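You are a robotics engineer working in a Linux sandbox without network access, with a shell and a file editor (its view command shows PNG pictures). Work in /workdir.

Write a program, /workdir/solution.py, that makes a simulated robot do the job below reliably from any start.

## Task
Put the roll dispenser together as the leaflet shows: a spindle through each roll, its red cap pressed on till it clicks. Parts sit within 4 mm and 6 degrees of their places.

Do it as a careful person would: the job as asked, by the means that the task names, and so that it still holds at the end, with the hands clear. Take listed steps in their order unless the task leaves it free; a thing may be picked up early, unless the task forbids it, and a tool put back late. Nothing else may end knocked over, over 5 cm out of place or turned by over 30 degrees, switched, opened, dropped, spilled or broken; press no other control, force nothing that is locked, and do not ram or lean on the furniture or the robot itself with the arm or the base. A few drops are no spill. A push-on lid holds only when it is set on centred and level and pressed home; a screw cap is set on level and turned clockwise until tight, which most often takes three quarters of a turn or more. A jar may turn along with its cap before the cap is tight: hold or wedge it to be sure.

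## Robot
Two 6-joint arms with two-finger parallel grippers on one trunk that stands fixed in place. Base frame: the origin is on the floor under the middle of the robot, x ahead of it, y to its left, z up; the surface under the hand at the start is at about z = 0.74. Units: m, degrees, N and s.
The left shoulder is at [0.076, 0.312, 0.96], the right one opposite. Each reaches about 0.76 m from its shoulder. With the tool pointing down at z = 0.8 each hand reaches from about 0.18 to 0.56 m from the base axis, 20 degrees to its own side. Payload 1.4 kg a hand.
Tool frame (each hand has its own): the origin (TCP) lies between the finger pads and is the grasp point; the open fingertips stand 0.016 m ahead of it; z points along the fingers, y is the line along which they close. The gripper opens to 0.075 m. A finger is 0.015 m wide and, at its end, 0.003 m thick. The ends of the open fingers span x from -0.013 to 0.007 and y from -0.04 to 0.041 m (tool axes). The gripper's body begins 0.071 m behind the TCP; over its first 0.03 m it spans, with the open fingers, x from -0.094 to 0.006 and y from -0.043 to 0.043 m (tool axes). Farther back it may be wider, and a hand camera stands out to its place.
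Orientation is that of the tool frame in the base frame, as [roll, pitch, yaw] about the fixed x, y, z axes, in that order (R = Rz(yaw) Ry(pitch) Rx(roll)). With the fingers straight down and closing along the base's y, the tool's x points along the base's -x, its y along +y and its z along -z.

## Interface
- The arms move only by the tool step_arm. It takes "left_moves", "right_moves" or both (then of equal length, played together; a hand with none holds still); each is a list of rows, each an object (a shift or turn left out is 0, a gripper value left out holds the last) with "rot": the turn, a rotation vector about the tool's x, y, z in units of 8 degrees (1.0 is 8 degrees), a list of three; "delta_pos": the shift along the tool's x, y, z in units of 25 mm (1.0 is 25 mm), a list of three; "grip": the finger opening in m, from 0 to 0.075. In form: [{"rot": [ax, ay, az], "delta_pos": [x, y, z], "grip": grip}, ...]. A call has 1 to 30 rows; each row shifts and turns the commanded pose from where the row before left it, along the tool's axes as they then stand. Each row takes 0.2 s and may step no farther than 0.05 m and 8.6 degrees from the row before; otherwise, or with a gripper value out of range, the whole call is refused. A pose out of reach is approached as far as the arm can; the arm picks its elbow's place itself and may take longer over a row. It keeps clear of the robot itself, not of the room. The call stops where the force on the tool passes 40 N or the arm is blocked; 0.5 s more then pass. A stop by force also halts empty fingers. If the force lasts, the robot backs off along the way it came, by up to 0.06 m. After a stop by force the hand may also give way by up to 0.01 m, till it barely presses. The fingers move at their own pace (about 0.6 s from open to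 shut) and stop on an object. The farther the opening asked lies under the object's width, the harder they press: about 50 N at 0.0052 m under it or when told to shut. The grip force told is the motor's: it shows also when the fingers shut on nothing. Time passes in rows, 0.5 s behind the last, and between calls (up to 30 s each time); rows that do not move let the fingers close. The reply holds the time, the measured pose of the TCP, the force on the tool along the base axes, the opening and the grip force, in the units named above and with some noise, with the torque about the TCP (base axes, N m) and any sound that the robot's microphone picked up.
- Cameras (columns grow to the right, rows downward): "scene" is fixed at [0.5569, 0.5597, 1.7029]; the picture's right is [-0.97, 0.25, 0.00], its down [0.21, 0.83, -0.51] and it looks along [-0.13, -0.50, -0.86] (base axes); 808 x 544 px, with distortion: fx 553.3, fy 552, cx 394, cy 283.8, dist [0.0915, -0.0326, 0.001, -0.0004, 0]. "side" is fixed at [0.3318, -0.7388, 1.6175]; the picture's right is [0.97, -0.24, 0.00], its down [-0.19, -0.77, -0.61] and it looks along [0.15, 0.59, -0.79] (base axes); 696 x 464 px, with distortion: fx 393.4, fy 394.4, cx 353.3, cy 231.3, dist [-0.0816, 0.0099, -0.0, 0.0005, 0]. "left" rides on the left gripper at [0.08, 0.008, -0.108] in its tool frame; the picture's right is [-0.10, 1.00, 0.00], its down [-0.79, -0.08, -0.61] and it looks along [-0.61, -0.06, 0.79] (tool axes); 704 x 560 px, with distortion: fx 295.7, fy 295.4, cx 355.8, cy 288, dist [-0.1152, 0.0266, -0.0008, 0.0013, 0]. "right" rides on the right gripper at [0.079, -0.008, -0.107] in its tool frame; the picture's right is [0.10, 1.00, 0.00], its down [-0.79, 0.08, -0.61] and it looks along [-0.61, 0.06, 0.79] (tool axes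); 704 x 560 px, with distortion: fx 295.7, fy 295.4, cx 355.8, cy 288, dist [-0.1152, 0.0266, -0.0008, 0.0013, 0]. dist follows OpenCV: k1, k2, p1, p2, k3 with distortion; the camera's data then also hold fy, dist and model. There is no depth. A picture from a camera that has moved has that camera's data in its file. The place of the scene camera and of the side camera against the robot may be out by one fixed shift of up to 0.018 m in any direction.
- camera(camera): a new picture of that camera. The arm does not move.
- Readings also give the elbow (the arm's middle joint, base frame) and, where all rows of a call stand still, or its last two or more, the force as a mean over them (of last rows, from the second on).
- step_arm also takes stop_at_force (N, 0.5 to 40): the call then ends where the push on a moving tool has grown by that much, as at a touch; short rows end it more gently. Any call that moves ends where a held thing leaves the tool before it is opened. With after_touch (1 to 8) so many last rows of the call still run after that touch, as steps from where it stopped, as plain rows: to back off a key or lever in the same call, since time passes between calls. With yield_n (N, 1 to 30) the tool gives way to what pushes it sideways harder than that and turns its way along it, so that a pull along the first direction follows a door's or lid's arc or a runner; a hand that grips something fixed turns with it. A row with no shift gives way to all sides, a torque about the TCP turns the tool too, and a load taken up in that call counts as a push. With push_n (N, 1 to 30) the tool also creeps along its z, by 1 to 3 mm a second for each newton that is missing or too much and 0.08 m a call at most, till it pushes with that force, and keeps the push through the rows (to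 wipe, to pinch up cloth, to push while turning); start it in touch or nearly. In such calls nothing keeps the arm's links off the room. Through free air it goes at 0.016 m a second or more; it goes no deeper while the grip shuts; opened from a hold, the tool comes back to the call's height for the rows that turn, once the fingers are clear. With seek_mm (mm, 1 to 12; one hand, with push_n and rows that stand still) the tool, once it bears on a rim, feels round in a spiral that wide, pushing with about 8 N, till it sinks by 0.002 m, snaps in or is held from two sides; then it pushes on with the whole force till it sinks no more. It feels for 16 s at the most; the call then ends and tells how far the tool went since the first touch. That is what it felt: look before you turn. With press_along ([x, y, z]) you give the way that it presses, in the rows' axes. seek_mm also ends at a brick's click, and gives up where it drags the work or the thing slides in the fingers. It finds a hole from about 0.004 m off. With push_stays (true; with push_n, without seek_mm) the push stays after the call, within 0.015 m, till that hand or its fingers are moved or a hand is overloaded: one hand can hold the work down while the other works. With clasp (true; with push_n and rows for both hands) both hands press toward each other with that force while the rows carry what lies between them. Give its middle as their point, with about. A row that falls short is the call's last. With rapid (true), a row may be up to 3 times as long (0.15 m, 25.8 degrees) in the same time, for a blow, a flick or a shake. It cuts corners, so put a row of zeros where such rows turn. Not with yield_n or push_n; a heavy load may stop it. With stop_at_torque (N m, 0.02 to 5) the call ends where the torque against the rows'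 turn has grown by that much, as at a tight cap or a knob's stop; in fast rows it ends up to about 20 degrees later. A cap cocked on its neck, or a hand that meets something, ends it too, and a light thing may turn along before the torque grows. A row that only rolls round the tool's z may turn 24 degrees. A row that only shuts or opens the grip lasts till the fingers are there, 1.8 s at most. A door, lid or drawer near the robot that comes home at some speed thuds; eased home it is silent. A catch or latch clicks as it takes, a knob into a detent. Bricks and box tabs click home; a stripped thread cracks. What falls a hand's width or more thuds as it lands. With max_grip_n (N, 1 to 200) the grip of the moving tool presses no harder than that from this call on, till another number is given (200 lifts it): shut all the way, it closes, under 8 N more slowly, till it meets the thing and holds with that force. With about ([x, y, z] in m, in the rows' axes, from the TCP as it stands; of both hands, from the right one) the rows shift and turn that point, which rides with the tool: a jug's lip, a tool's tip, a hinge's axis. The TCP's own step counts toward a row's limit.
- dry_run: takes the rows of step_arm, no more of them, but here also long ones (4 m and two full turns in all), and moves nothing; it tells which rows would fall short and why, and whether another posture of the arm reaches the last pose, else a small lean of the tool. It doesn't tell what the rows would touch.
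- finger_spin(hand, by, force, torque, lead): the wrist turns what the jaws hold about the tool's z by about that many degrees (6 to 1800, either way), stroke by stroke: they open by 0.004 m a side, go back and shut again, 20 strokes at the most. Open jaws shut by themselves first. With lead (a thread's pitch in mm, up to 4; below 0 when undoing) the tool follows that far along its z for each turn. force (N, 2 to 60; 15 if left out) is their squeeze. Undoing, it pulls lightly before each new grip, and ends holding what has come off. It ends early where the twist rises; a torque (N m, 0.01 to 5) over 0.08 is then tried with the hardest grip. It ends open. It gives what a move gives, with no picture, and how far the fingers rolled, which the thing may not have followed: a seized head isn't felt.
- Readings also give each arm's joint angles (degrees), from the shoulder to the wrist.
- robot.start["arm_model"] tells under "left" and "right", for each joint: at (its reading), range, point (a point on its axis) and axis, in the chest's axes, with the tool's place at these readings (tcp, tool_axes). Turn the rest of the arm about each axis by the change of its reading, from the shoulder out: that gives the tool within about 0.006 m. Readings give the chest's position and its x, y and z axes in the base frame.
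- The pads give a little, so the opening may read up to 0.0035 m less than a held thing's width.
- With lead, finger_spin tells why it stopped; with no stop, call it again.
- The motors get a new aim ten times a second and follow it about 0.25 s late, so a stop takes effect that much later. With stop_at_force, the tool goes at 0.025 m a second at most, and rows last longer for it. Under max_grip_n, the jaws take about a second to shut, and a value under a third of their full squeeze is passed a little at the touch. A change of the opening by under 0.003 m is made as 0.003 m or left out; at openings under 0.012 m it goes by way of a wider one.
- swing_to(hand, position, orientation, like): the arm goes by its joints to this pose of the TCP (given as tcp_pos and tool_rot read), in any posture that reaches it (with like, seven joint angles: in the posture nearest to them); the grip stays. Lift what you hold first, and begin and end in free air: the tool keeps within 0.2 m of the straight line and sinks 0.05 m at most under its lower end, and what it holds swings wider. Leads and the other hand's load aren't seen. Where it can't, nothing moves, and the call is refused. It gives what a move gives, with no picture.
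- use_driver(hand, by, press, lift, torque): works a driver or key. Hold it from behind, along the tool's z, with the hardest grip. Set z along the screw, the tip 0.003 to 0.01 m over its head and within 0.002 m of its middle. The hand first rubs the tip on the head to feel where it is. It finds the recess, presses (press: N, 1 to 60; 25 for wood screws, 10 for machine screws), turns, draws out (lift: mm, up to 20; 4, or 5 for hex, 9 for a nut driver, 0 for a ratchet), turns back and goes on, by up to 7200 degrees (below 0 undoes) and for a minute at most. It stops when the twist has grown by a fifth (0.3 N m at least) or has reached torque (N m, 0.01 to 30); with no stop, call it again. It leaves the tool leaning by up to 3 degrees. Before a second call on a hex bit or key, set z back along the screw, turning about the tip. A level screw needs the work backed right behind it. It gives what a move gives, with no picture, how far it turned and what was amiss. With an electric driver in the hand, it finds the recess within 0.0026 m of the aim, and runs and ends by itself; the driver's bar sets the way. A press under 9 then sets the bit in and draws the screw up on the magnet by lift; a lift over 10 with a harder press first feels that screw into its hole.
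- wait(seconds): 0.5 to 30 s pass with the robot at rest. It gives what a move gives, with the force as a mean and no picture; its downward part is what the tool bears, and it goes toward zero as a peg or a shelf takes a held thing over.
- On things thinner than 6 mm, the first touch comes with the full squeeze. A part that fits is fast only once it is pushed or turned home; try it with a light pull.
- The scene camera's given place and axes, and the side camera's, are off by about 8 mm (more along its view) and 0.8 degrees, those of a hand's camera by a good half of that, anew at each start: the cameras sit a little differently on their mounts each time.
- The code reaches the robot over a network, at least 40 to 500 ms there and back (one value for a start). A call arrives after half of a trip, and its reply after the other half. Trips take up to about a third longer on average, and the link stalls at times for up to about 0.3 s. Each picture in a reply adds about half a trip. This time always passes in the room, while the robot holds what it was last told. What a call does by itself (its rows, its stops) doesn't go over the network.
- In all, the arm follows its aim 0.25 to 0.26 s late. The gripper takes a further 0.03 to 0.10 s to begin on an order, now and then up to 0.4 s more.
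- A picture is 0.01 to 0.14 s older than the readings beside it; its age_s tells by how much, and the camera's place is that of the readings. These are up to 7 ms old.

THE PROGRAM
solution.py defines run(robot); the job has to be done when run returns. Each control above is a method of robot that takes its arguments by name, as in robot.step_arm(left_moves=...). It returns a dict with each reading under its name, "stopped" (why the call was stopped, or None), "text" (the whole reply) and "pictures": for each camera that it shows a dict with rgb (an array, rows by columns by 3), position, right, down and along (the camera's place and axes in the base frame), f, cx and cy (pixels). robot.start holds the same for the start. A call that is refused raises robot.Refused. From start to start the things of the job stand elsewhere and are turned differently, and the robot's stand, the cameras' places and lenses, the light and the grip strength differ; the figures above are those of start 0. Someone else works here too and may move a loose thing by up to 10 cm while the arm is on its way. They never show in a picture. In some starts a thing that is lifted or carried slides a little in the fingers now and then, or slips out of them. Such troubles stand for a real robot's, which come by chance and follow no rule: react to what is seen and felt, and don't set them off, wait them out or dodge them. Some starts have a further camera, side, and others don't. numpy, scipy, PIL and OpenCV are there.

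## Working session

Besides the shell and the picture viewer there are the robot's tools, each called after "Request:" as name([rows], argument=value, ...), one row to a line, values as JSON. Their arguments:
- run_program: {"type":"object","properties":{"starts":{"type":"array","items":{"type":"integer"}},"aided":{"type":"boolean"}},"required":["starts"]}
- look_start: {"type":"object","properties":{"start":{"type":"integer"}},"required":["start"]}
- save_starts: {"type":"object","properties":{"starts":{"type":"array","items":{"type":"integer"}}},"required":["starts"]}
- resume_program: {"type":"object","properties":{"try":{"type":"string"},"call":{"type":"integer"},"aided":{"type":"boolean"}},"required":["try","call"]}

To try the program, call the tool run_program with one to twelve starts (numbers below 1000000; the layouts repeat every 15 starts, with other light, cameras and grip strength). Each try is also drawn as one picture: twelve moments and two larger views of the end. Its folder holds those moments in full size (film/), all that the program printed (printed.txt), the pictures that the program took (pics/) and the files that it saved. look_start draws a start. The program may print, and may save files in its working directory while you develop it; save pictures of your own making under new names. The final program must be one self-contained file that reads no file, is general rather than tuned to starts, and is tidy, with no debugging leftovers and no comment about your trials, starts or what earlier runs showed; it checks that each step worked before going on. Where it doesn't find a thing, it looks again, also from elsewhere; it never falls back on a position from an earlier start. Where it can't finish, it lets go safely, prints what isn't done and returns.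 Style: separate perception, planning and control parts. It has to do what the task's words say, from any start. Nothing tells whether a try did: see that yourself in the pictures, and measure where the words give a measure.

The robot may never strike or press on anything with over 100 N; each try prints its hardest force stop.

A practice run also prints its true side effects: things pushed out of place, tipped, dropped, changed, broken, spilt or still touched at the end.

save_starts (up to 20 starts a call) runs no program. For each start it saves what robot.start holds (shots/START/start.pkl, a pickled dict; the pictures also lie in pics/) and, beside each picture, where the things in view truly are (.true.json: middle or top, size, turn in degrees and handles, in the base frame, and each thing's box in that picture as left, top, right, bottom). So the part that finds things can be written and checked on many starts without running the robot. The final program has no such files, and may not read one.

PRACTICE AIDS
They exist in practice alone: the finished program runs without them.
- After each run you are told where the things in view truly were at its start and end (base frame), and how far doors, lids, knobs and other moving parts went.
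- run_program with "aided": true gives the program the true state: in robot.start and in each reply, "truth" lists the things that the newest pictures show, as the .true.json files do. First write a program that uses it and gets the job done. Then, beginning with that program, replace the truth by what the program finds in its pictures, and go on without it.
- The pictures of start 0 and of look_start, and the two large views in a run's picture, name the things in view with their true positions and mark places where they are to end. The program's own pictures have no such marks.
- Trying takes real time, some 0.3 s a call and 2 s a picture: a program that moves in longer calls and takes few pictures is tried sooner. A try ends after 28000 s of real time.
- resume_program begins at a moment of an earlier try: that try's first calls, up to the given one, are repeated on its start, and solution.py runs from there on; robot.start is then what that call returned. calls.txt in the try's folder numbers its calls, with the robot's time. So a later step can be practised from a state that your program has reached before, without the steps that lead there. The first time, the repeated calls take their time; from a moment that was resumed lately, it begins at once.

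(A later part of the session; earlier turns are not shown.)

View /workdir/runs/039_start171/film.png

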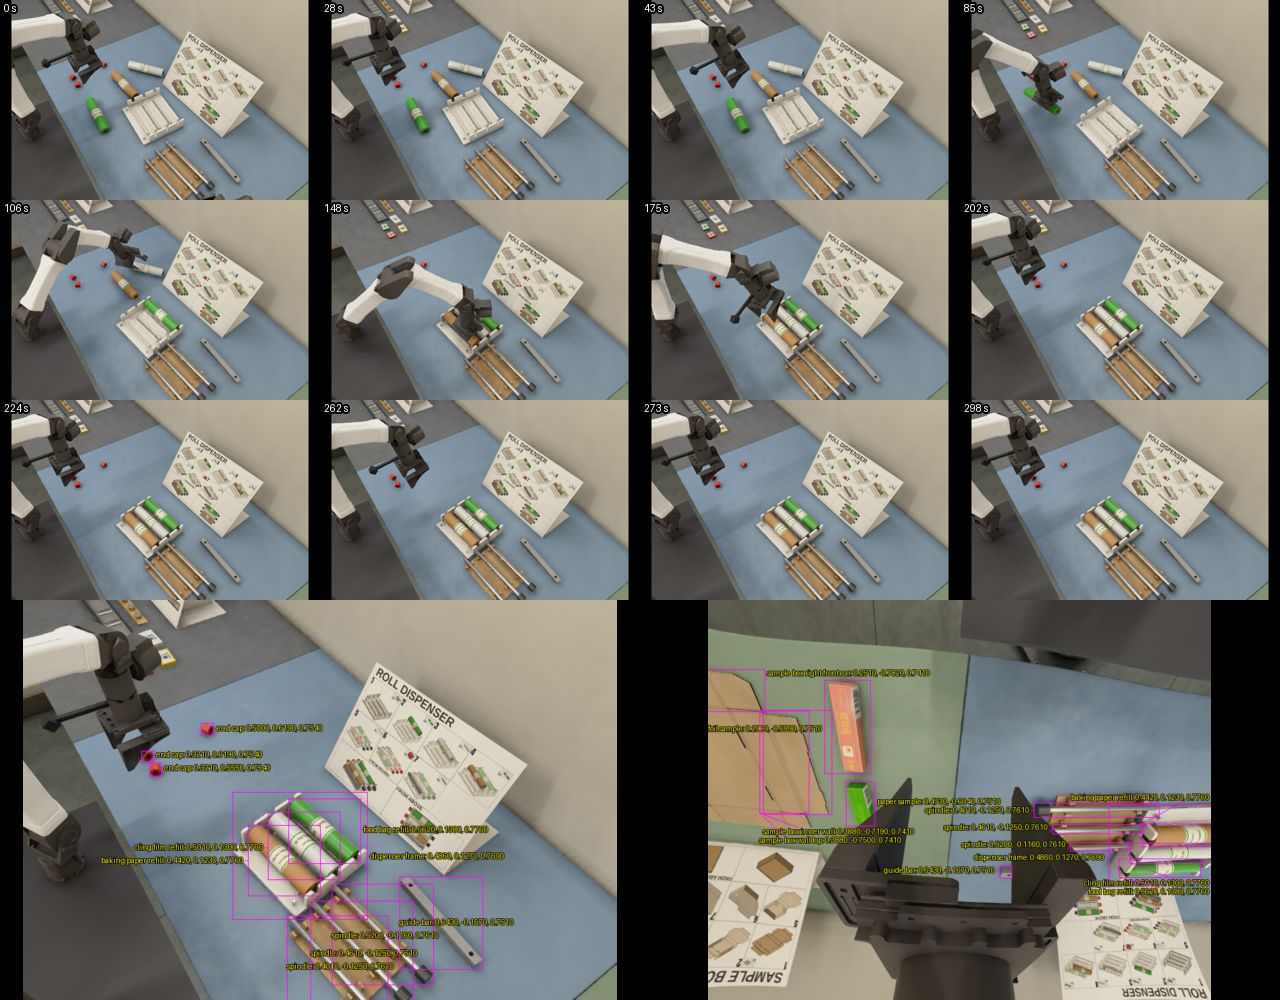

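```bash
cd /workdir && cat src/f_eyes.py
```

```text
# ======================================================================================
# Perception: finding and following the things
# ======================================================================================
# Things that look like no other, and so can show where a camera stands.
LANDMARKS = ('frame', *ROLLS, 'bar')
# Parts of these larger things can be taken for the thing, so they have to be found first.
MISTAKABLE = {'white roll': ['frame'], 'bar': ['frame', 'rest'], **dict.fromkeys(SPINDLES, ['frame', 'rest', 'bar'])}
SEARCH_YAWS = {'leaflet': range(-140, -39, 2), **dict.fromkeys(('rest', *SPINDLES), range(0, 360, 4)),
               **dict.fromkeys(('frame', 'bar', *ROLLS), range(0, 180, 4)), **dict.fromkeys(CAPS, range(0, 180, 10))}
ENDS, ON_SIDE = ((-0.1, 0, 0), (0.1, 0, 0)), spun(EX * np.pi / 2)
# What a picture shows: the things seen, those that should have been, which of those on the table
# lie where they were expected and which don't, and the belief that follows from it.
Findings = namedtuple('Findings', 'seen amiss unmoved moved outcome')


def is_grazed(camera, points):
    """Whether a camera sees the table at these points too flatly to tell what lies there."""
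    return norm(points[..., :2] - camera[:2, 3], axis=-1) > 4 * (camera[2, 3] - TABLE)


class Sweep:
    """Searches the whole table, as one picture shows it, for a shape's colours."""
    STEP = 0.004
    XS, YS = np.arange(0.0, 1.1, STEP), np.arange(-1.1, 1.1, STEP)
    GRID = np.stack(np.meshgrid(XS, YS, [0.0], indexing='ij'), -1).reshape(-1, 3)

    def __init__(self, view, camera):
        self.view, self.to_camera, self.pixels = view, inverse(camera), {}
        blue = (self.layer(TABLE, BLUE) > 0).reshape(len(self.XS), -1).astype(np.uint8)
        top = self.GRID[cv2.morphologyEx(blue, cv2.MORPH_OPEN, np.ones((7, 7), np.uint8)).ravel() > 0, :2]
        self.low, self.high = (top.min(0), top.max(0)) if len(top) else (np.zeros(2), np.ones(2))
        low, high = np.maximum(self.low - 0.1, (0.12, -0.95)), np.minimum(self.high + 0.1, (0.9, 0.95))
        inside = ((self.GRID[:, :2] > low) & (self.GRID[:, :2] < high)).all(1)
        self.spots = np.flatnonzero(inside & ~is_grazed(camera, self.GRID))

    def layer(self, height, colour):
        """A plan of the colour at this height: 0.5 where it shows, -0.5 where not, 0 where hidden."""
        height = TABLE + round((height - TABLE) / 0.006) * 0.006
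        if height not in self.pixels:
            self.pixels[height] = self.view.index(self.view.project(apply(self.to_camera, self.GRID + EZ * height)))
        return ((self.view.colours[colour] - 0.5) * self.view.open)[self.pixels[height]]

    def offsets(self, points, yaw):
        cells = np.round(points @ turn(EZ * yaw).T / self.STEP).astype(int)
        return cells[:, 0] * len(self.YS) + cells[:, 1]

    @staticmethod
    def mean(layer, spots, offsets):
        return layer.take(spots + offsets[:, None], mode='clip').mean(0)

    def candidates(self, shape, lie, yaws, count):
        patches = [(apply(lie, points), colour) for points, colour in shape.patches]
        layers = [self.layer(points[:, 2].mean(), colour) for points, colour in patches]
        corners = apply(lie, np.vstack(shape.corners))
        low, high, main = corners.min(0) - 0.007, corners.max(0) + 0.007, patches[0][1]
        shares = lattice(*[np.linspace(0, 1, 7)] * 2, [0])
        ring = low + shares[(shares[:, :2] % 1 == 0).any(1)] * (high - low)
        around = np.minimum(self.layer(TABLE, main), self.layer(min(high[2] - 0.007, TABLE + 0.05), main))
        size = (high - low)[:2]
        stride = 2 if size.min() > 0.05 else 1
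        spots = self.spots[(self.spots % len(self.YS) % stride == 0) & (self.spots // len(self.YS) % stride == 0)]
        found = []
        for yaw in yaws:
            offsets = [self.offsets(points, yaw) for points, _ in patches]
            left = spots
            for pair in offsets[0][[[1, -2], [2, -1]]]:
                left = left[self.mean(layers[0], left, pair) > 0.1]
            inside = np.mean([self.mean(layer, left, o) for layer, o in zip(layers, offsets)], 0)
            score = 2 * inside if patches[-1][1] == BLUE else inside - self.mean(around, left, self.offsets(ring, yaw))
            found += [(score[k], left[k], yaw) for k in np.argsort(-score)[:30] if score[k] > 0.3]
        chosen, apart = [], np.clip(0.4 * size.min(), 0.025, 0.05)
        for _, spot, yaw in sorted(found, reverse=True):
            if len(chosen) < count and all(norm(self.GRID[spot] - p) > apart for p, _ in chosen):
                chosen.append((self.GRID[spot], yaw))
        return [flat_pose(*p, yaw) @ lie for p, yaw in chosen]


class Hunt:
    """Searches round a point for a long thing that may lie on others, by the edges that no known thing explains."""
    SHIFTS = lattice(*[np.arange(-0.16, 0.161, 0.005)] * 2, [0])

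    def __init__(self, fitter, camera):
        self.fitter, self.to_camera, view = fitter, inverse(camera), fitter.view
        known = np.zeros_like(view.open)
        for shape, T in fitter.others:
            others = [other for other in fitter.others if other[1] is not T]
            known[view.index(view.project(apply(T, Fitter(view, shape, others).visible(T).point)))] = 1
        self.strange = view.open * (1 - cv2.dilate(known, np.ones((5, 5), np.uint8)))
        slopes = [cv2.Sobel(view.contrast, cv2.CV_32F, 1 - k, k) / 8 for k in (0, 1)]
        angles = np.arange(12) * np.pi / 12
        across = np.array([norm(slopes[0] * np.cos(angle) + slopes[1] * np.sin(angle), axis=2) for angle in angles])
        clear = np.maximum(across - np.roll(across, 6, 0), 0) * self.strange
        widened = [cv2.dilate(layer / (layer + 2), np.ones((3, 3))) for layer in clear]
        self.edges = np.array([cv2.GaussianBlur(layer, (0, 0), 1.5) for layer in widened])

    def candidates(self, lies, count=8):
        view, shifts, found = self.fitter.view, self.SHIFTS[:, None] @ self.to_camera[:3, :3].T, []
        for lie in lies:
            T = self.to_camera @ lie
            edges = self.fitter.shape.outline(inverse(T)[:3, 3])
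            edges = subset(edges, edges.outward.any(1))
            edges = subset(edges, self.fitter.random.permutation(len(edges.point))[:40])
            normals = self.fitter.laid(edges, T)[1]
            pixels = view.project(apply(T, edges.point) + shifts)
            bins = np.round(np.arctan2(normals[:, 1], normals[:, 0]) * 12 / np.pi).astype(int) % 12
            inside, outside = (view.suits(pixels + way * normals, edges.colour) * view.shows(pixels) for way in (-3, 3))
            scores = (self.edges[(bins, *view.index(pixels))] + 0.3 * inside - 0.2 * outside).mean(1)
            for points, colour in self.fitter.shape.patches:
                pixels = view.project(apply(T, points) + shifts)
                scores += 0.2 * (view.suits(pixels, colour) * view.shows(pixels)).mean(1)
            found += [(scores[k], shifted(lie, self.SHIFTS[k])) for k in np.argsort(-scores)[:5]]
        chosen = []
        for _, T in sorted(found, key=lambda entry: -entry[0]):
            apart = [norm(apply(T, ENDS) - apply(other, ENDS), axis=1).max() for other in chosen]
            if len(chosen) < count and min(apart, default=1) > 0.03:
                chosen.append(T)
        return chosen

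    def is_new(self, T):
        """Whether enough edges of the thing at this pose, in the camera's frame, are not those of known things."""
        pixels = self.fitter.view.project(apply(T, self.fitter.visible(T).point))
        return self.strange[self.fitter.view.index(pixels)].mean() > 0.3


class Eyes:
    """Brings each new picture into the belief."""

    def __init__(self, belief):
        self.belief = belief
        self.given_mount, self.table_tone, self.calibrated = {}, {}, set()
        self.absences = dict.fromkeys(THINGS, 0)

    def see(self, name, picture, tool=None, wanted=(), choosy=False):
        """Follows the known things, searches for the others, and returns those that it saw.

        Where things aren't at their places, it returns None if it is choosy, and otherwise tries whether a
        wrong place of the camera explains that. A thing that is wanted or should show, and still isn't seen,
        is searched for, too.
        """
        belief, camera = self.belief, f'camera {name}'
        self.place_camera(name, picture, tool)
        view = View(picture, self.table_tone.get(name))
        self.table_tone[name] = view.table_tone
        if name in HANDS and name not in self.calibrated and not belief.load(name):
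            self.calibrate(name, view)
        self.cover_robot(view, camera)
        before = belief.snapshot()
        findings = self.follow_all(view, camera, wanted)
        if len(findings.moved) >= 2 or self.is_astray(findings) or name in HANDS and findings.amiss:
            belief.restore(before)
            if choosy:
                return None
            self.realign(name, view)
            rival = self.follow_all(view, camera, wanted)
            steady, more = len(rival.unmoved) - len(findings.unmoved), len(rival.seen) - len(findings.seen)
            if self.is_astray(findings) or steady >= 2 or steady >= 0 and more >= 2:
                findings = rival
        if self.is_astray(findings):
            belief.restore(before)
            return set()
        belief.restore(findings.outcome)
        seen, amiss = findings[:2]
        loads = {*ROLLS, 'bar'}.intersection(belief.children(name)) - seen
        for thing in loads | amiss.intersection(SPINDLES, belief.children('frame')):
            if self.follow_slid(thing, view, camera):
                seen.add(thing)
        self.note_absences(view, camera, seen)
        if belief.known() and min(self.doubt(thing, camera) for thing in belief.known()) > 0.015:
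            return seen
        sweep = Sweep(view, belief.pose(camera))
        for thing in THINGS:
            sought = thing not in belief.parent or thing in amiss and belief.parent[thing] in (None, 'rest')
            anyhow = name in HANDS and thing in belief.fallen and thing not in CAPS
            if sought and (self.hunt if anyhow else self.search)(thing, sweep, camera):
                seen.add(thing)
        if name == 'scene':
            belief.table_top = sweep.low, sweep.high
        belief.forget_doubles()
        seen.intersection_update(belief.known())
        for cap in seen.intersection(CAPS, belief.children(None)):
            self.tell_ends(cap, view, camera)
        return seen

    def place_camera(self, name, picture, tool):
        belief, camera = self.belief, f'camera {name}'
        axes = np.c_[picture['right'], picture['down'], picture['along']]
        given = pose(picture['position'], Rotation.from_matrix(axes).as_matrix())
        if name not in HANDS:
            if not belief.knows(camera):
                belief.put(camera, None, given, spread(10, 0.8))
        elif name in self.given_mount:
            belief.set_reading(name, given @ inverse(self.given_mount[name]))
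        else:
            self.given_mount[name] = inverse(tool) @ given
            belief.put(camera, name, self.given_mount[name], spread(4.5, 0.4))

    def calibrate(self, hand, view):
        belief, camera = self.belief, f'camera {hand}'
        sighting = Fitter(view, FingerEdges(belief.opening[hand])).fit(*belief.expected(hand, camera), spread(0.3, 0.3))
        if sighting and sighting.matched > 0.7:
            belief.learn(hand, camera, sighting)
            self.calibrated.add(hand)

    def cover_robot(self, view, camera):
        belief = self.belief
        to_camera = inverse(belief.pose(camera))
        for corners in mount_shape().corners:
            view.cover(apply(to_camera, lattice(*np.linspace(corners.min(0), corners.max(0), 8).T)))
        for hand in HANDS:
            own = camera == f'camera {hand}'
            for corners in belief.gripper(hand).corners[:-1 if own else None]:
                points = np.vstack([corners, (corners[:, None] + corners).reshape(-1, 3) / 2])
                view.cover(apply(to_camera @ belief.pose(hand), points))
            if not own:
                centres = belief.balls(hand, belief.joints(hand))
                balls = apply(to_camera, centres[:, None] + ARM_RADIUS * unit(lattice(*[(-1, 0, 1)] * 3)))
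                for pair in zip(balls, balls[1:]):
                    view.cover(np.vstack(pair))

    def fitter(self, thing, view, camera, shape=None):
        """Given a shape for the thing with all that it bears, that hides nothing of it."""
        belief = self.belief
        to_camera = inverse(belief.pose(camera))
        others = [name for name in belief.known() if name != thing and not (shape and belief.parent[name] == thing)]
        others = [(belief.shapes[name], to_camera @ belief.pose(name)) for name in others]
        return Fitter(view, shape or belief.shapes[thing], others)

    def whole_shape(self, thing):
        """The frame moves with the parts on it; the rest is searched for once, while the spindles lie on it."""
        belief = self.belief
        parts = [(belief.shapes[name], belief.local[name]) for name in belief.children(thing)]
        return rest_shape(True) if thing == 'rest' else Assembly(belief.shapes[thing], parts)

    def doubt(self, thing, camera):
        return np.sqrt(np.trace(self.belief.expected(thing, camera)[1][:3, :3]))

    def follow_all(self, view, camera, wanted):
        belief, seen = self.belief, {}
        things = [thing for thing in belief.known() if self.is_in_view(thing, view, camera)]
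        due = [thing for thing in things
               if thing != 'rest' and (thing in wanted or self.should_show(thing, view, camera))]

        def rank(thing):
            if thing not in LANDMARKS:
                return 1 + (thing in ('leaflet', 'rest'))
            sighting = self.sight(thing, view, camera, False)
            return -sighting.matched ** 2 * sighting.share * (1.5 if thing == 'frame' else 1) if sighting else 0
        things.sort(key=rank)
        for may_have_moved, thing in itertools.product((False, True), things):
            if thing not in seen and belief.knows(thing):
                unmistakable = seen or thing in LANDMARKS or self.doubt(thing, camera) < 0.012
                if unmistakable and self.follow(thing, view, camera, may_have_moved):
                    seen[thing] = may_have_moved
        loose = {thing for thing in (*seen, *due) if belief.parent[thing] is None and thing != 'leaflet'}
        moved = {thing for thing in loose if seen.get(thing, True)}
        return Findings(set(seen), set(due) - set(seen), loose - moved, moved, belief.snapshot())

    def realign(self, name, view):
        """Doubts the camera's place, and finds it roughly by fitting all things as one shape."""
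        belief, camera = self.belief, f'camera {name}'
        if name in HANDS:
            belief.loosen(f'joints {name}', np.eye(6) * (1.2 * DEG) ** 2)
        else:
            belief.loosen(camera, spread(6, 0.6))
        first, *others = [thing for thing in belief.known()
                          if thing not in ('leaflet', 'rest') and belief.parent[thing] not in HANDS]
        parts = [(belief.shapes[thing], belief.relative(thing, first)[0]) for thing in others]
        scene = Assembly(belief.shapes[first], parts)
        sighting = Fitter(view, scene).fit(*belief.expected(first, camera), spread(2, 0.4))
        if sighting and sighting.matched > 0.55:
            belief.learn(first, camera, sighting)

    @staticmethod
    def is_astray(findings):
        """Where most things fail to show, the camera's place is wrong rather than theirs."""
        return len(findings.amiss & {*ROLLS, *CAPS}) > max(1, len(findings.seen & {'frame', *ROLLS, *CAPS}))

    def is_in_view(self, thing, view, camera):
        belief = self.belief
        if belief.parent[thing] in HANDS:
            return thing not in SPINDLES or camera != f'camera {belief.parent[thing]}'
        points = np.vstack([points for points, _ in belief.shapes[thing].patches])
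        return view.shows(view.project(apply(belief.relative(thing, camera)[0], points))).any()

    def sight(self, thing, view, camera, may_have_moved):
        """A believable sighting of a known thing near its place, or None."""
        belief = self.belief
        expected, cov = belief.expected(thing, camera)
        axes = twist_turn((inverse(belief.pose(camera)) @ belief.pose(belief.parent[thing]))[:3, :3])
        shape = self.whole_shape(thing) if may_have_moved and thing == 'frame' else None
        fitter = self.fitter(thing, view, camera, shape)
        sighting = fitter.fit(expected, cov + axes @ belief.play(thing, may_have_moved) @ axes.T, self.floor(thing))
        strict = may_have_moved or belief.parent[thing] not in HANDS and self.doubt(thing, camera) > 0.01
        return sighting if self.believable(sighting, strict) else None

    def follow(self, thing, view, camera, may_have_moved):
        """Returns whether it saw the thing; a poor match at the old place yields to a good one nearby."""
        belief = self.belief
        sighting = self.sight(thing, view, camera, may_have_moved)
        if sighting is None:
            return False
        if not may_have_moved and belief.parent[thing] is None and thing in LANDMARKS and sighting.matched < 0.72:
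            rival = self.sight(thing, view, camera, True)
            if rival and rival.matched > sighting.matched + 0.1 and norm((rival.pose - sighting.pose)[:3, 3]) > 0.004:
                return False
        play = belief.play(thing, may_have_moved)
        belief.loosen(thing, play)
        if belief.surprise(thing, camera, sighting) > 22:
            belief.loosen(thing, -play)
            return False
        before = belief.snapshot()
        belief.learn(thing, camera, sighting)
        if belief.is_in_a_wall(thing):
            belief.restore(before)
            belief.loosen('frame', belief.play('frame', True))
            belief.learn(thing, camera, sighting)
        return True

    def follow_slid(self, thing, view, camera):
        """The same for a long thing that has slid far: it has to fit clearly better there."""
        belief, before = self.belief, self.belief.snapshot()
        fitter = self.fitter(thing, view, camera)
        unslid, close_up = fitter.fit(*belief.expected(thing, camera)), thing in SPINDLES and belief.parent[camera]
        least = max(0.6 if close_up else 0.72, unslid.matched + 0.15 if unslid else 0)
        for T, cov in self.slid_places(thing):
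            belief.put(thing, belief.parent[thing], T, cov)
            sighting = fitter.fit(*belief.expected(thing, camera))
            if self.believable(sighting, not close_up) and sighting.matched > least:
                belief.learn(thing, camera, sighting)
                return True
        belief.restore(before)
        return False

    def slid_places(self, thing):
        """Poses, with their covariances, of a spindle along its cradle or of a load in the fingers."""
        local = self.belief.local[thing]
        if thing in SPINDLES:
            return [(shifted(local, EX * (x - local[0, 3])), spread((10, 1, 1), 0.5)) for x in np.arange(7) * 0.02]
        down = -self.belief.pose(self.belief.parent[thing])[2, :3] * (1, 0, 1)
        sunk = [shifted(local, down * depth * MM) for depth in (6, 11, 16)]
        slid = [spun(EY * pitch * DEG) @ shifted(local, local[:3, 0] * shift)
                for pitch, shift in itertools.product((0, -14, 14), (-0.06, 0.06, -0.03, 0.03))]
        return ([(T, grip_play(T, (3, 0.5, 3), (1, 3, 1))) for T in sunk]
                + [(T, grip_play(T, (12, 0.5, 6), (1, 6, 1))) for T in slid])

    @staticmethod
    def believable(sighting, strict):
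        if sighting is None or sighting.ends < 0.46:
            return False
        if sighting.coloured < (0.35 if sighting.matched > (0.8 if strict else 0.72) else 0.55):
            return False
        if strict:
            return sighting.matched > 0.64 and sighting.count >= 30 and sighting.share > 0.4
        return sighting.matched > 0.5 and sighting.count >= 20

    @staticmethod
    def floor(thing):
        """The least error of a sighting; the leaflet's sheet is only roughly known."""
        return spread(6, 1.5) if thing == 'leaflet' else spread(0.25, 0.1)

    def should_show(self, thing, view, camera):
        points = apply(self.belief.relative(thing, camera)[0], self.belief.shapes[thing].patches[0][0])
        return self.fitter(thing, view, camera).in_plain_view(points).mean() > 0.7

    def note_absences(self, view, camera, seen):
        """Forgets a thing whose place shows empty; a part on the frame only after several such pictures."""
        belief = self.belief
        for thing in belief.known():
            parent = belief.parent.get(thing)
            if thing in seen:
                self.absences[thing] = 0
            elif belief.knows(thing) and thing != 'rest' and (parent in (None, 'rest') or parent in seen):
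                self.absences[thing] += self.is_gone(thing, view, camera)
                if self.absences[thing] > (2 if parent == 'frame' else 0):
                    self.absences[thing] = 0
                    belief.forget(thing)

    def is_gone(self, thing, view, camera):
        """Whether a thing's place lies in plain view and shows neither its colour nor its edges."""
        belief = self.belief
        fitter, (expected, cov) = self.fitter(thing, view, camera), belief.expected(thing, camera)
        deviation = np.sqrt(np.diag(cov)[:3])
        points, colour = fitter.shape.patches[0]
        points = apply(expected, points)
        plain = fitter.in_plain_view(points)
        if norm(deviation) > 0.02 or plain.mean() < 0.5 or is_grazed(belief.pose(camera), belief.pose(thing)[:3, 3]):
            return False
        shifts = lattice((-2, -1, 0, 1, 2), (-2, -1, 0, 1, 2), [0]) * deviation
        if view.suits(view.project(points[plain] + shifts[:, None]), colour).mean(1).max() > 0.45:
            return False
        sighting = fitter.fit(expected, cov)
        return sighting is not None and sighting.matched < 0.7

    def places(self, thing, sweep):
        """Groups of poses at which a thing may lie, the likeliest first."""
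        belief = self.belief
        if not all(map(belief.knows, MISTAKABLE.get(thing, ()))):
            return
        lies = [stance(thing)]
        if thing in SPINDLES:
            yield from ([T] for T in belief.pose('rest') @ REST_SLOTS if not self.is_taken(thing, T, False))
            lies.append(pose(EZ * TABLE) @ REST_SLOTS[1])
        quarters = 4 if thing in ('frame', *CAPS) else 1
        for k, lie in enumerate(lies):
            places = sweep.candidates(self.whole_shape(thing), lie, np.array(SEARCH_YAWS[thing]) * DEG, 18)
            for place in [place for place in places if not self.is_taken(thing, place, k == 0)][:6]:
                group = [nudged(place, np.r_[0, 0, 0, EZ * quarter * np.pi / 2]) for quarter in range(quarters)]
                if thing in CAPS and thing in belief.fallen:
                    group.append(pose((*place[:2, 3], TABLE + CAP_HALF), UPRIGHT))
                yield group

    def search(self, thing, sweep, camera):
        belief, before = self.belief, self.belief.snapshot()
        for group in self.places(thing, sweep):
            found = [self.try_place(thing, T, sweep.view, camera) for T in group]
            if any(found):
                sighting, T = max(filter(None, found), key=lambda entry: entry[0].evidence)
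                belief.forget(thing)
                belief.put(thing, None, T, lying(60, 30))
                belief.learn(thing, camera, sighting)
                for spindle, slot in zip(SPINDLES, REST_SLOTS) if thing == 'rest' else ():
                    belief.put(spindle, 'rest', slot, spread((2, 0.7, 0.7), 0.3))
                return True
        belief.restore(before)
        return False

    def try_place(self, thing, T, view, camera):
        """A good sighting near a pose on the table, and that pose bettered; or None."""
        belief = self.belief
        for _ in range(2):
            belief.put(thing, None, T, lying(8, 20 if thing in CAPS else 5))
            fitter = self.fitter(thing, view, camera, self.whole_shape(thing))
            sighting = fitter.fit(*self.around(thing, camera), self.floor(thing))
            if sighting is None or sighting.matched < 0.35:
                return None
            seen = belief.pose(camera) @ sighting.pose
            T = nudged(T, twist_between(T, seen) * (1, 1, 0, 0, 0, 1))
            good = sighting.matched > (0.64 if thing in ('frame', 'rest') else 0.7)
            if self.believable(sighting, True) and good and sighting.matched * sighting.share > 0.42:
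                whole = thing not in ('rest', *SPINDLES) or fitter.shows_patch(sighting.pose, 1)
                on_table = T[2, 3] < stance(thing)[2, 3] + 0.005
                return (sighting, T) if whole and not self.is_taken(thing, seen, on_table) else None
        return None

    def hunt(self, thing, sweep, camera):
        """The same for a long thing that has fallen, and may lie anyhow."""
        belief, before = self.belief, self.belief.snapshot()
        belief.forget(thing)
        hunt, middle = Hunt(self.fitter(thing, sweep.view, camera), belief.pose(camera)), belief.lost_at[thing]
        for cradle in range(3) if thing in ROLLS and belief.knows('frame') else ():
            if not belief.seated(set(ROLLS) - {thing}, cradle):
                belief.put(thing, 'frame', on_axis(cradle), spread((4, 1, 1), 0.5))
                sighting = self.sight(thing, sweep.view, camera, False)
                if self.believable(sighting, True) and sighting.matched > 0.75:
                    belief.learn(thing, camera, sighting)
                    del belief.fallen[thing]
                    return True
        yaws = np.arange(0, 360 if thing in SPINDLES else 180, 5) * DEG
        lies = flat_pose(*middle[:2], stance(thing)[2, 3] + 0.02, yaws)
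        places = hunt.candidates(lies) + sweep.candidates(belief.shapes[thing], stance(thing), yaws, 3)
        places += [T @ ON_SIDE for T in places if thing == 'bar']
        found = [self.try_fallen(thing, T, hunt, camera) for T in places]
        if not any(found):
            belief.restore(before)
            return False
        sighting, T = max(filter(None, found), key=lambda entry: entry[0].evidence)
        belief.put(thing, None, T, 4 * tumbled(T))
        belief.learn(thing, camera, sighting)
        return True

    def try_fallen(self, thing, T, hunt, camera):
        """Betters a fit in wider and narrower tries, while it stays promising."""
        belief, best = self.belief, None
        for least, width in ((0.3, 1), (0.45, 0.4), (0.55, 1), (0.6, 0.4), (0.7, 0.7), (0.7, 0.2)):
            belief.put(thing, None, T, width ** 2 * tumbled(T))
            sighting = hunt.fitter.fit(*self.around(thing, camera))
            if sighting and (best is None or sighting.evidence > best.evidence):
                best, T = sighting, belief.pose(camera) @ sighting.pose
            if best is None or not least < best.matched < 0.9:
                break
        if not self.believable(best, True) or best.matched < (0.77 if thing in SPINDLES else 0.7):
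            return None
        whole = best.matched * best.share > 0.55 and (thing not in SPINDLES or hunt.fitter.shows_patch(best.pose, 1))
        low = -0.02 < T[2, 3] - stance(thing)[2, 3] < 0.09
        return (best, T) if whole and low and hunt.is_new(best.pose) else None

    def around(self, thing, camera):
        """The pose to fit a candidate from: its place in the picture is known, its tilt and distance less so."""
        expected, cov = self.belief.expected(thing, camera)
        ray = unit(expected[:3, 3])
        across = np.c_[np.eye(3) - np.outer(ray, ray), np.zeros((3, 3))]
        cov = cov - cov @ across.T @ np.linalg.solve(across @ cov @ across.T + np.eye(3) * 0.008 ** 2, across @ cov)
        return expected, cov

    def is_taken(self, thing, T, on_table=True):
        """Whether another thing fills that place or, for a thing that is to lie on the table, the room under it."""
        belief = self.belief
        points = apply(T, belief.shapes[thing].patches[0][0])
        levels = [points, points * (1, 1, 0) + EZ * (TABLE + 0.004)] if on_table else [points]
        others = [name for name in belief.known()
                  if thing not in (name, belief.parent[name]) and (on_table or name != 'rest')]
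        return any((belief.shapes[name].distance(apply(inverse(belief.pose(name)), level)) < 0.006).mean() > 0.4
                   for name in others for level in levels)

    def tell_ends(self, cap, view, camera):
        """The bore is darker than the rim round it; the closed end is even."""
        belief = self.belief
        T = belief.relative(cap, camera)[0]
        slant = -unit(T[:3, 3]) @ T[:3, 0]
        bore_size = abs(slant) * 0.012 * view.focus[0] / T[2, 3]
        ring = np.array([turn(EX * angle) @ EY for angle in np.arange(12) * np.pi / 6])
        middle, rim = (apply(T, EX * np.sign(slant) * CAP_HALF + ring * radius) for radius in (0.002, 0.01))
        if bore_size > 3.5 and self.fitter(cap, view, camera).in_plain_view(middle).all():
            ratio = np.median(view.redness(view.project(middle))) / np.median(view.redness(view.project(rim)))
            vote = (ramp(ratio, 0.85, 0.72) - 0.7 * ramp(ratio, 0.86, 0.94)) * ramp(bore_size, 3, 8)
            belief.mouth_votes[cap] += vote * np.sign(slant)
            if belief.mouth_votes[cap] < 0:
                belief.mouth_votes[cap] *= -1
                belief.local[cap] = belief.local[cap] @ HALF_TURN
```

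```bash
cd /workdir && cat dev.py rl.py && cat src/e_view.py
```

```text
import pickle,json,glob,time,sys,os
for f in sorted(glob.glob('/workdir/src/[a-w]_*.py')): exec(compile(open(f).read(),f,'exec'))
from mont import mont
np.set_printoptions(precision=2,suppress=True,linewidth=190)
def truth(start):
    T={}
    for f in glob.glob(f'/workdir/shots/{start}/pics/*.true.json'):
        for t in json.load(open(f))['things']:
            if 'centre' in t: T[(t['name'],tuple(t['centre']))]=t
    return [T[k] for k in sorted(T)]
def start_of(s): return pickle.load(open(f'/workdir/shots/{s}/start.pkl','rb'))
TW=np.array([MM]*3+[DEG]*3)
KIND={'dispenser frame':['frame'],'spindle rest':['rest'],'food bag refill':['green roll'],'cling film refill':['white roll'],'baking paper refill':['brown roll'],'guide bar':['bar'],'spindle':list(SPINDLES),'end cap':list(CAPS)}
def read_pose(r,h): return pose(r[h+'_tcp_pos'],Rotation.from_euler('xyz',r[h+'_tool_rot'],degrees=True).as_matrix())
def compare(B,TR):
    out=[]
    for n in THINGS:
        if not B.knows(n): out.append(n+':-'); continue
        T=B.pose(n); c=[t for t in TR if n in KIND.get(t['name'],[])]
        if not c: out.append('%s:(%.3f %.3f %.0f)'%(n,T[0,3],T[1,3],heading(T)/DEG)); continue
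        t=min(c,key=lambda t:norm(t['centre'][:2]-T[:2,3])); yaw=t['yaw']-(90 if n in SPINDLES+CAPS else 0)
        out.append('%s:%d/%d'%(n.replace('spindle ','s').replace(' roll','').replace('ap ',''),norm(t['centre'][:2]-T[:2,3])/MM,wrap(heading(T)/DEG-yaw,180 if n in ROLLS+('bar','rest') else 360)))
    return ' '.join(out)
def drawn(B,E,name,p,z=1,things=None,gain=1):
    v=View(p,E.table_tone.get(name)); cam='camera '+name; E.cover_robot(v,cam); im=np.clip(p['rgb'][:,:,::-1]*float(gain),0,255).astype(np.uint8); e=cv2.morphologyEx(v.open,cv2.MORPH_GRADIENT,np.ones((2,2),np.uint8))>0; im[e]=(0,200,200)
    im=cv2.resize(im,None,fx=z,fy=z,interpolation=cv2.INTER_CUBIC)
    for n in things or B.known():
        F=E.fitter(n,v,cam); T=B.relative(n,cam)[0]; ed=F.visible(T); u=v.project(apply(T,ed.point))
        for a,b in zip(u[v.shows(u)],ed.outward.any(1)[v.shows(u)]): cv2.circle(im,tuple(((a+.5)*z*16-8).astype(int).tolist()),10,(255,0,255) if b else (0,0,255),-1,shift=4)
    return im
def fresh(st,verbose=False):
    B=Belief(); E=Eyes(B)
    if verbose: chatty(E,verbose)
    for h in HANDS: B.set_reading(h,read_pose(st,h)); B.opening[h]=st[h+'_width']
    return B,E
def load_log(path):
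    f=open(path if path.endswith('.pkl') else glob.glob(f'/workdir/runs/{path}*')[0]+'/log.pkl','rb'); L=[]
    while 1:
        try: L.append(pickle.load(f))
        except EOFError: return L
def load_state(path):
    B=Belief(); E=Eyes(B); b,e=pickle.load(open(path,'rb'))[:2]; B.__dict__.update(b); E.__dict__.update(e); return B,E

def chatty(E,who=True):
    fitter=E.fitter
    def wrapped(t,view,cam,shape=None):
        F=fitter(t,view,cam,shape); fit=F.fit
        def f(*a):
            s=fit(*a)
            if who is True or t in who: print('   ',t,cam[7:],'sd%.1f'%(np.sqrt(np.trace(a[1][:3,:3]))/MM),None if s is None else '%d m%.2f c%.2f e%.0f sh%.2f'%s[3:8], '' if s is None else 'surp %.1f'%E.belief.surprise(t,cam,s), '' if s is None else (E.belief.pose(cam)@s.pose)[:3,3]/MM, '' if s is None else round(heading(E.belief.pose(cam)@s.pose)/DEG))
            return s
        F.fit=f; return F
    E.fitter=wrapped
# replay a look: rl.py run call [who] ; draws before/after
from dev import *
run,call=sys.argv[1],int(sys.argv[2]); who=sys.argv[3].split(',') if len(sys.argv)>3 else True
d=glob.glob(f'runs/{run}*')[0]
def entry(d,call):
    f=open(d+'/log.pkl','rb')
    for k in range(call+1): e=pickle.load(f)
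    return e
name,kw,r=entry(d,call); cam=kw['camera']; p=r['pictures'][cam]
B,E=load_state(f'{d}/pre{call}.pkl'); wanted=pickle.load(open(f'{d}/pre{call}.pkl','rb'))[-1]
wanted=os.environ["W"].split(",") if "W" in os.environ else wanted
chatty(E,who)
t=time.time(); seen=E.see(cam,p,None,wanted); print(seen,'%.1f'%(time.time()-t))
for n in B.children('frame'): print(n,B.local[n][:3,3]/MM)
cv2.imwrite('v/a.png',drawn(B,E,cam,p,z=float(os.environ.get('Z',1.6))))
# ======================================================================================
# Perception: fitting a shape to a picture
# ======================================================================================
# A fitted pose with its weights and what is left of its error; how many edge points were sought, the parts of them
# that matched and that have the right colour, the evidence in all, the part of the shape in view, and the match at
# the edges that run across its length.
Sighting = namedtuple('Sighting', 'pose weights rest count matched coloured evidence share ends')


class View:
    """One picture: its lens, maps of how well each pixel suits each colour, and where the robot hides it."""

    def __init__(self, picture, table_tone=None):
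        self.focus = np.array([picture['f'], picture.get('fy', picture['f'])])
        self.centre = np.array([picture['cx'], picture['cy']])
        self.distortion = np.r_[picture.get('dist', []), np.zeros(5)][:5]
        rgb = cv2.GaussianBlur(picture['rgb'].astype(np.float32), (0, 0), 0.7)
        self.size = np.array(rgb.shape[1::-1])
        self.red = rgb[..., 0]
        self.contrast = rgb - 0.6 * rgb.mean(2, keepdims=True)
        red, green, blue = np.log(cv2.GaussianBlur(rgb, (0, 0), 0.7) + 4).transpose(2, 0, 1)
        tones = np.dstack([red - blue, red + blue - 2 * green, (red + green + blue) / 3])
        self.table_tone = self.find_table(tones, table_tone)
        warm, pink, light = (tones - self.table_tone.astype(np.float32)).transpose(2, 0, 1)
        plain = ramp(warm, 0.05, 0.16) * ramp(warm, 0.75, 0.5) * ramp(np.abs(pink), 0.45, 0.25)
        self.colours = np.array([
            plain * ramp(light, -0.3, 0.1),
            plain * ramp(light, -0.9, -0.5),
            plain,
            ramp(light, -0.35, -0.7) * ramp(np.abs(pink), 0.5, 0.3) * ramp(warm, 0.9, 0.6) * ramp(warm, 0, 0.1),
            ramp(pink, 0.25, 0.55) * ramp(warm, 0.4, 0.7),
            ramp(pink, -0.5, -0.9) * ramp(warm + pink, 0.1, -0.3),
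            ramp(warm, 0.5, 0.75) * ramp(pink, 0.35, 0.15) * ramp(warm + pink, 0.2, 0.45),
            ramp(warm, 0.16, 0.08) * ramp(np.abs(pink), 0.16, 0.08) * ramp(light, -0.8, -0.5)])
        self.open = np.pad(np.ones(self.size[::-1] - 8, np.uint8), 4)

    @staticmethod
    def find_table(tones, guess):
        """The table is the bluest large surface."""
        tones = tones[::4, ::4].reshape(-1, 3)
        tones = tones[tones[:, 2] > 3.7]
        tone = np.median(tones[tones[:, 0] <= np.percentile(tones[:, 0], 12)], 0) if guess is None else guess
        for _ in range(3):
            near = norm(tones[:, :2] - tone[:2], axis=1) < 0.07
            if near.mean() > 0.04:
                tone = np.median(tones[near], 0)
        return tone

    def project(self, points):
        """Pixels of points in the camera's frame; far outside the picture for what the lens can't see."""
        flat = points[..., :2] / np.maximum(points[..., 2:], 1e-3)
        x, y = flat[..., :1], flat[..., 1:]
        k1, k2, p1, p2, k3 = self.distortion
        r2 = np.minimum(x * x + y * y, 3.0)
        bent = flat * (1 + r2 * (k1 + r2 * (k2 + r2 * k3)) + 2 * (p1 * y + p2 * x)) + r2 * (p2, p1)
        return bent * self.focus + self.centre

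    def cover(self, points, margin=3):
        """Marks the convex hull of the points as hidden."""
        points = points[points[:, 2] > 0.02]
        if len(points) > 2:
            hull = cv2.convexHull(np.clip(self.project(points), -3000, 3000).astype(np.int32))
            cv2.fillConvexPoly(self.open, hull, 0)
            cv2.polylines(self.open, [hull], True, 0, 2 * margin + 1)

    def index(self, pixels):
        pixels = np.clip(pixels + 0.5, 0, self.size - 1).astype(np.int32)
        return pixels[..., 1], pixels[..., 0]

    def shows(self, pixels):
        return self.open[self.index(pixels)] > 0

    def suits(self, pixels, colour):
        return self.colours[(colour, *self.index(pixels))]

    def redness(self, pixels):
        return self.red[self.index(pixels)] + 1

    def sample(self, pixels):
        pixels = pixels.astype(np.float32)
        return cv2.remap(self.contrast, pixels, None, cv2.INTER_LINEAR, borderMode=cv2.BORDER_REPLICATE)


class Fitter:
    """Finds the pose, in the camera's frame, that lays a shape's edges on those of a picture."""

    def __init__(self, view, shape, others=()):
        self.view, self.shape, self.others = view, shape, others
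        self.random, self.whole = np.random.default_rng(0), 1

    def in_plain_view(self, points):
        plain = self.view.shows(self.view.project(points))
        for shape, other in self.others:
            back = inverse(other)
            plain &= ~shape.hides(apply(back, points), back[:3, 3], 2 * MM)
        return plain

    def shows_patch(self, T, number):
        points, colour = self.shape.patches[number]
        pixels = self.view.project(apply(T, points))
        return (self.view.suits(pixels, colour) * self.view.shows(pixels)).mean() > 0.4

    def visible(self, T):
        """The edges that neither point at the camera nor lie behind other things."""
        eye = inverse(T)[:3, 3]
        edges = self.shape.outline(eye)
        keep = norm(np.cross(edges.tangent, unit(edges.point - eye)), axis=1) > 0.3
        self.whole = keep.sum()
        for shape, other in self.others:
            back = inverse(other)
            keep[keep] = ~shape.hides(apply(back @ T, edges.point[keep]), back[:3, 3], 0.0)
        return subset(edges, keep & (apply(T, edges.point)[:, 2] > 0.03))

    def laid(self, edges, T):
        """Pixels, outward normals, the pixels' change with a twist, and pixels to a metre."""
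        points = apply(T, edges.point)
        pixels = self.view.project(points)
        lens = (self.view.project(points[:, None] + 1e-5 * np.eye(3)) - pixels[:, None]).transpose(0, 2, 1) / 1e-5
        along = unit(np.einsum('nij,nj->ni', lens, edges.tangent @ T[:3, :3].T))
        normals = along[:, ::-1] * (-1, 1)
        facing = np.einsum('ni,nij,nj->n', normals, lens, edges.outward @ T[:3, :3].T)
        J = np.concatenate([lens, np.cross((points - T[:3, 3])[:, None], lens)], 2)
        return pixels, normals * np.where(facing < 0, -1, 1)[:, None], J, self.view.focus[0] / points[:, 2]

    def scatter(self, T, cov):
        """Tries many poses drawn from the prior, in ever narrower rounds, by the colours along the outline.

        Points that alone pin down some way of moving, as at the end of a long thing, weigh the more.
        """
        view, edges = self.view, self.visible(T)
        edges = subset(edges, (np.abs(view.project(apply(T, edges.point)) - view.centre) < view.size * 0.6).all(1))
        rim = edges.outward.any(1)
        edges = subset(edges, np.argsort(self.random.random(len(rim)) * np.where(rim, 1, 3))[:180])
        if len(edges.point) < 8:
            return T
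        rim = edges.outward.any(1)
        values, vectors = np.linalg.eigh(cov)
        root = vectors * np.sqrt(np.maximum(values, 0))
        centre, width = np.zeros(6), 1.3
        for _ in range(6):
            pixels, normals, J, scale = self.laid(edges, nudged(T, root @ centre))
            across = np.einsum('ni,nik->nk', normals, J @ root)
            blur = width * np.percentile(norm(across, axis=1), 80)
            if blur < 0.9:
                break
            weight = (across @ np.linalg.inv(across.T @ across + 30 * np.eye(6)) * across).sum(1)
            weight = 0.6 * weight / weight.sum() + 0.4 / len(weight)
            draws = self.random.normal(size=(1500 if blur > 6 else 500, 6)) * width
            tried = pixels + (draws @ (J @ root).reshape(-1, 6).T).reshape(len(draws), -1, 2)
            step = normals * np.clip(np.minimum(blur / 2, 4 * MM * scale), 2, 8)[:, None]
            gain = rim * (view.suits(tried - step, edges.colour) - view.suits(tried + step, edges.colour))
            if blur < 8:
                jump = np.abs(view.sample(tried + 1.2 * normals) - view.sample(tried - 1.2 * normals)).sum(2)
                gain = gain + 0.6 * jump / (jump + 15)
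            score = (gain * view.shows(tried)) @ weight - 0.002 * ((centre + draws) ** 2).sum(1)
            best = np.argsort(-score)[:8]
            best = best[norm((tried[best] - tried[best[0]]).mean(1), axis=1) < blur / 2]
            centre, width = centre + draws[best].mean(0), width * 0.42
        return nudged(T, root @ centre)

    def find_edges(self, edges, pixels, normals, reach):
        """How far along each normal the likeliest edge lies, and how clear it is."""
        offsets = np.arange(-reach - 1, reach + 1.01, 0.5)
        line = pixels[:, None] + normals[:, None] * offsets[:, None]
        aside = (normals[:, ::-1] * (1, -1))[:, None]
        profile = sum(self.view.sample(line + k * aside) for k in (-1, 0, 1)) / 3
        slope = norm(profile[:, 2:] - profile[:, :-2], axis=2)
        middle, line, offsets = slope[:, 1:-1], line[:, 2:-2], offsets[2:-2]
        colour, step = edges.colour[:, None], 2 * normals[:, None]
        sides = self.view.suits(line - step, colour) - self.view.suits(line + step, colour)
        score = middle / (middle + 4) * (1 + 0.7 * sides * edges.outward.any(1)[:, None])
        peaks = (middle >= slope[:, 2:]) & (middle > slope[:, :-2]) & (middle > 1.8)
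        score *= np.exp(-(offsets / reach) ** 2) * peaks
        rows, best = np.arange(len(pixels)), score.argmax(1)
        a, b, c = (slope[rows, best + k] for k in range(3))
        fraction = 0.25 * (a - c) / np.minimum(a - 2 * b + c, -1e-6)
        return offsets[best] + fraction, (score.max(1) > 0) * np.minimum(b / 6, 1)

    def fit(self, expected, cov, floor=spread(0.25, 0.1)):
        """The sighting nearest to the expected pose, or None where too little of the shape is in view."""
        cov = cov + spread(0.3, 0.15)
        T, stiffness = self.scatter(expected, cov), np.linalg.inv(cov)
        for turn_number, reach in enumerate((4, 3, 2, 2)):
            if turn_number % 2 == 0:
                edges = self.visible(T)
                edges = subset(edges, self.view.shows(self.view.project(apply(T, edges.point))))
                if len(edges.point) < 10:
                    return None
            pixels, normals, J, scale = self.laid(edges, T)
            J = np.einsum('ni,nik->nk', normals, J)
            offsets, clear = self.find_edges(edges, pixels, normals, reach)
            noise = 0.5 * np.sqrt(max(1.0, clear.sum() / 50))
            step, strayed = np.zeros(6), twist_between(expected, T)
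            for _ in range(5):
                weight = clear / (1 + ((offsets - J @ step) / (0.35 * reach)) ** 2) ** 2 / noise ** 2
                step = np.linalg.solve(J.T * weight @ J + stiffness, J.T * weight @ offsets - stiffness @ strayed)
            T = nudged(T, step)
        misses, rim = offsets - J @ step, edges.outward.any(1)
        swell = rim * np.hypot(0.3, 0.25 * MM * scale)
        packed = np.linalg.qr(np.c_[J, swell, misses] * np.sqrt(weight)[:, None], mode='r')[:6]
        A, bias, rest = packed[:, :6], packed[:, 6], packed[:, 7]
        whiten = np.linalg.inv(np.linalg.cholesky(np.eye(6) + np.outer(bias, bias) + A @ floor @ A.T))
        hits = (clear > 0) & (np.abs(misses) < 1.1)
        inside = self.view.suits(pixels - 2.5 * normals, edges.colour)[rim]
        ends = hits[rim & (np.abs(J[:, :3] @ T[:3, 0]) > 0.35 * scale)]
        return Sighting(T, whiten @ A, whiten @ rest, len(hits), hits.mean(), inside.mean() if rim.any() else 0.0,
                        (clear * hits).sum() - 0.6 * (~hits).sum(), len(hits) / self.whole,
                        ends.mean() if len(ends) >= 8 else 1.0)
```

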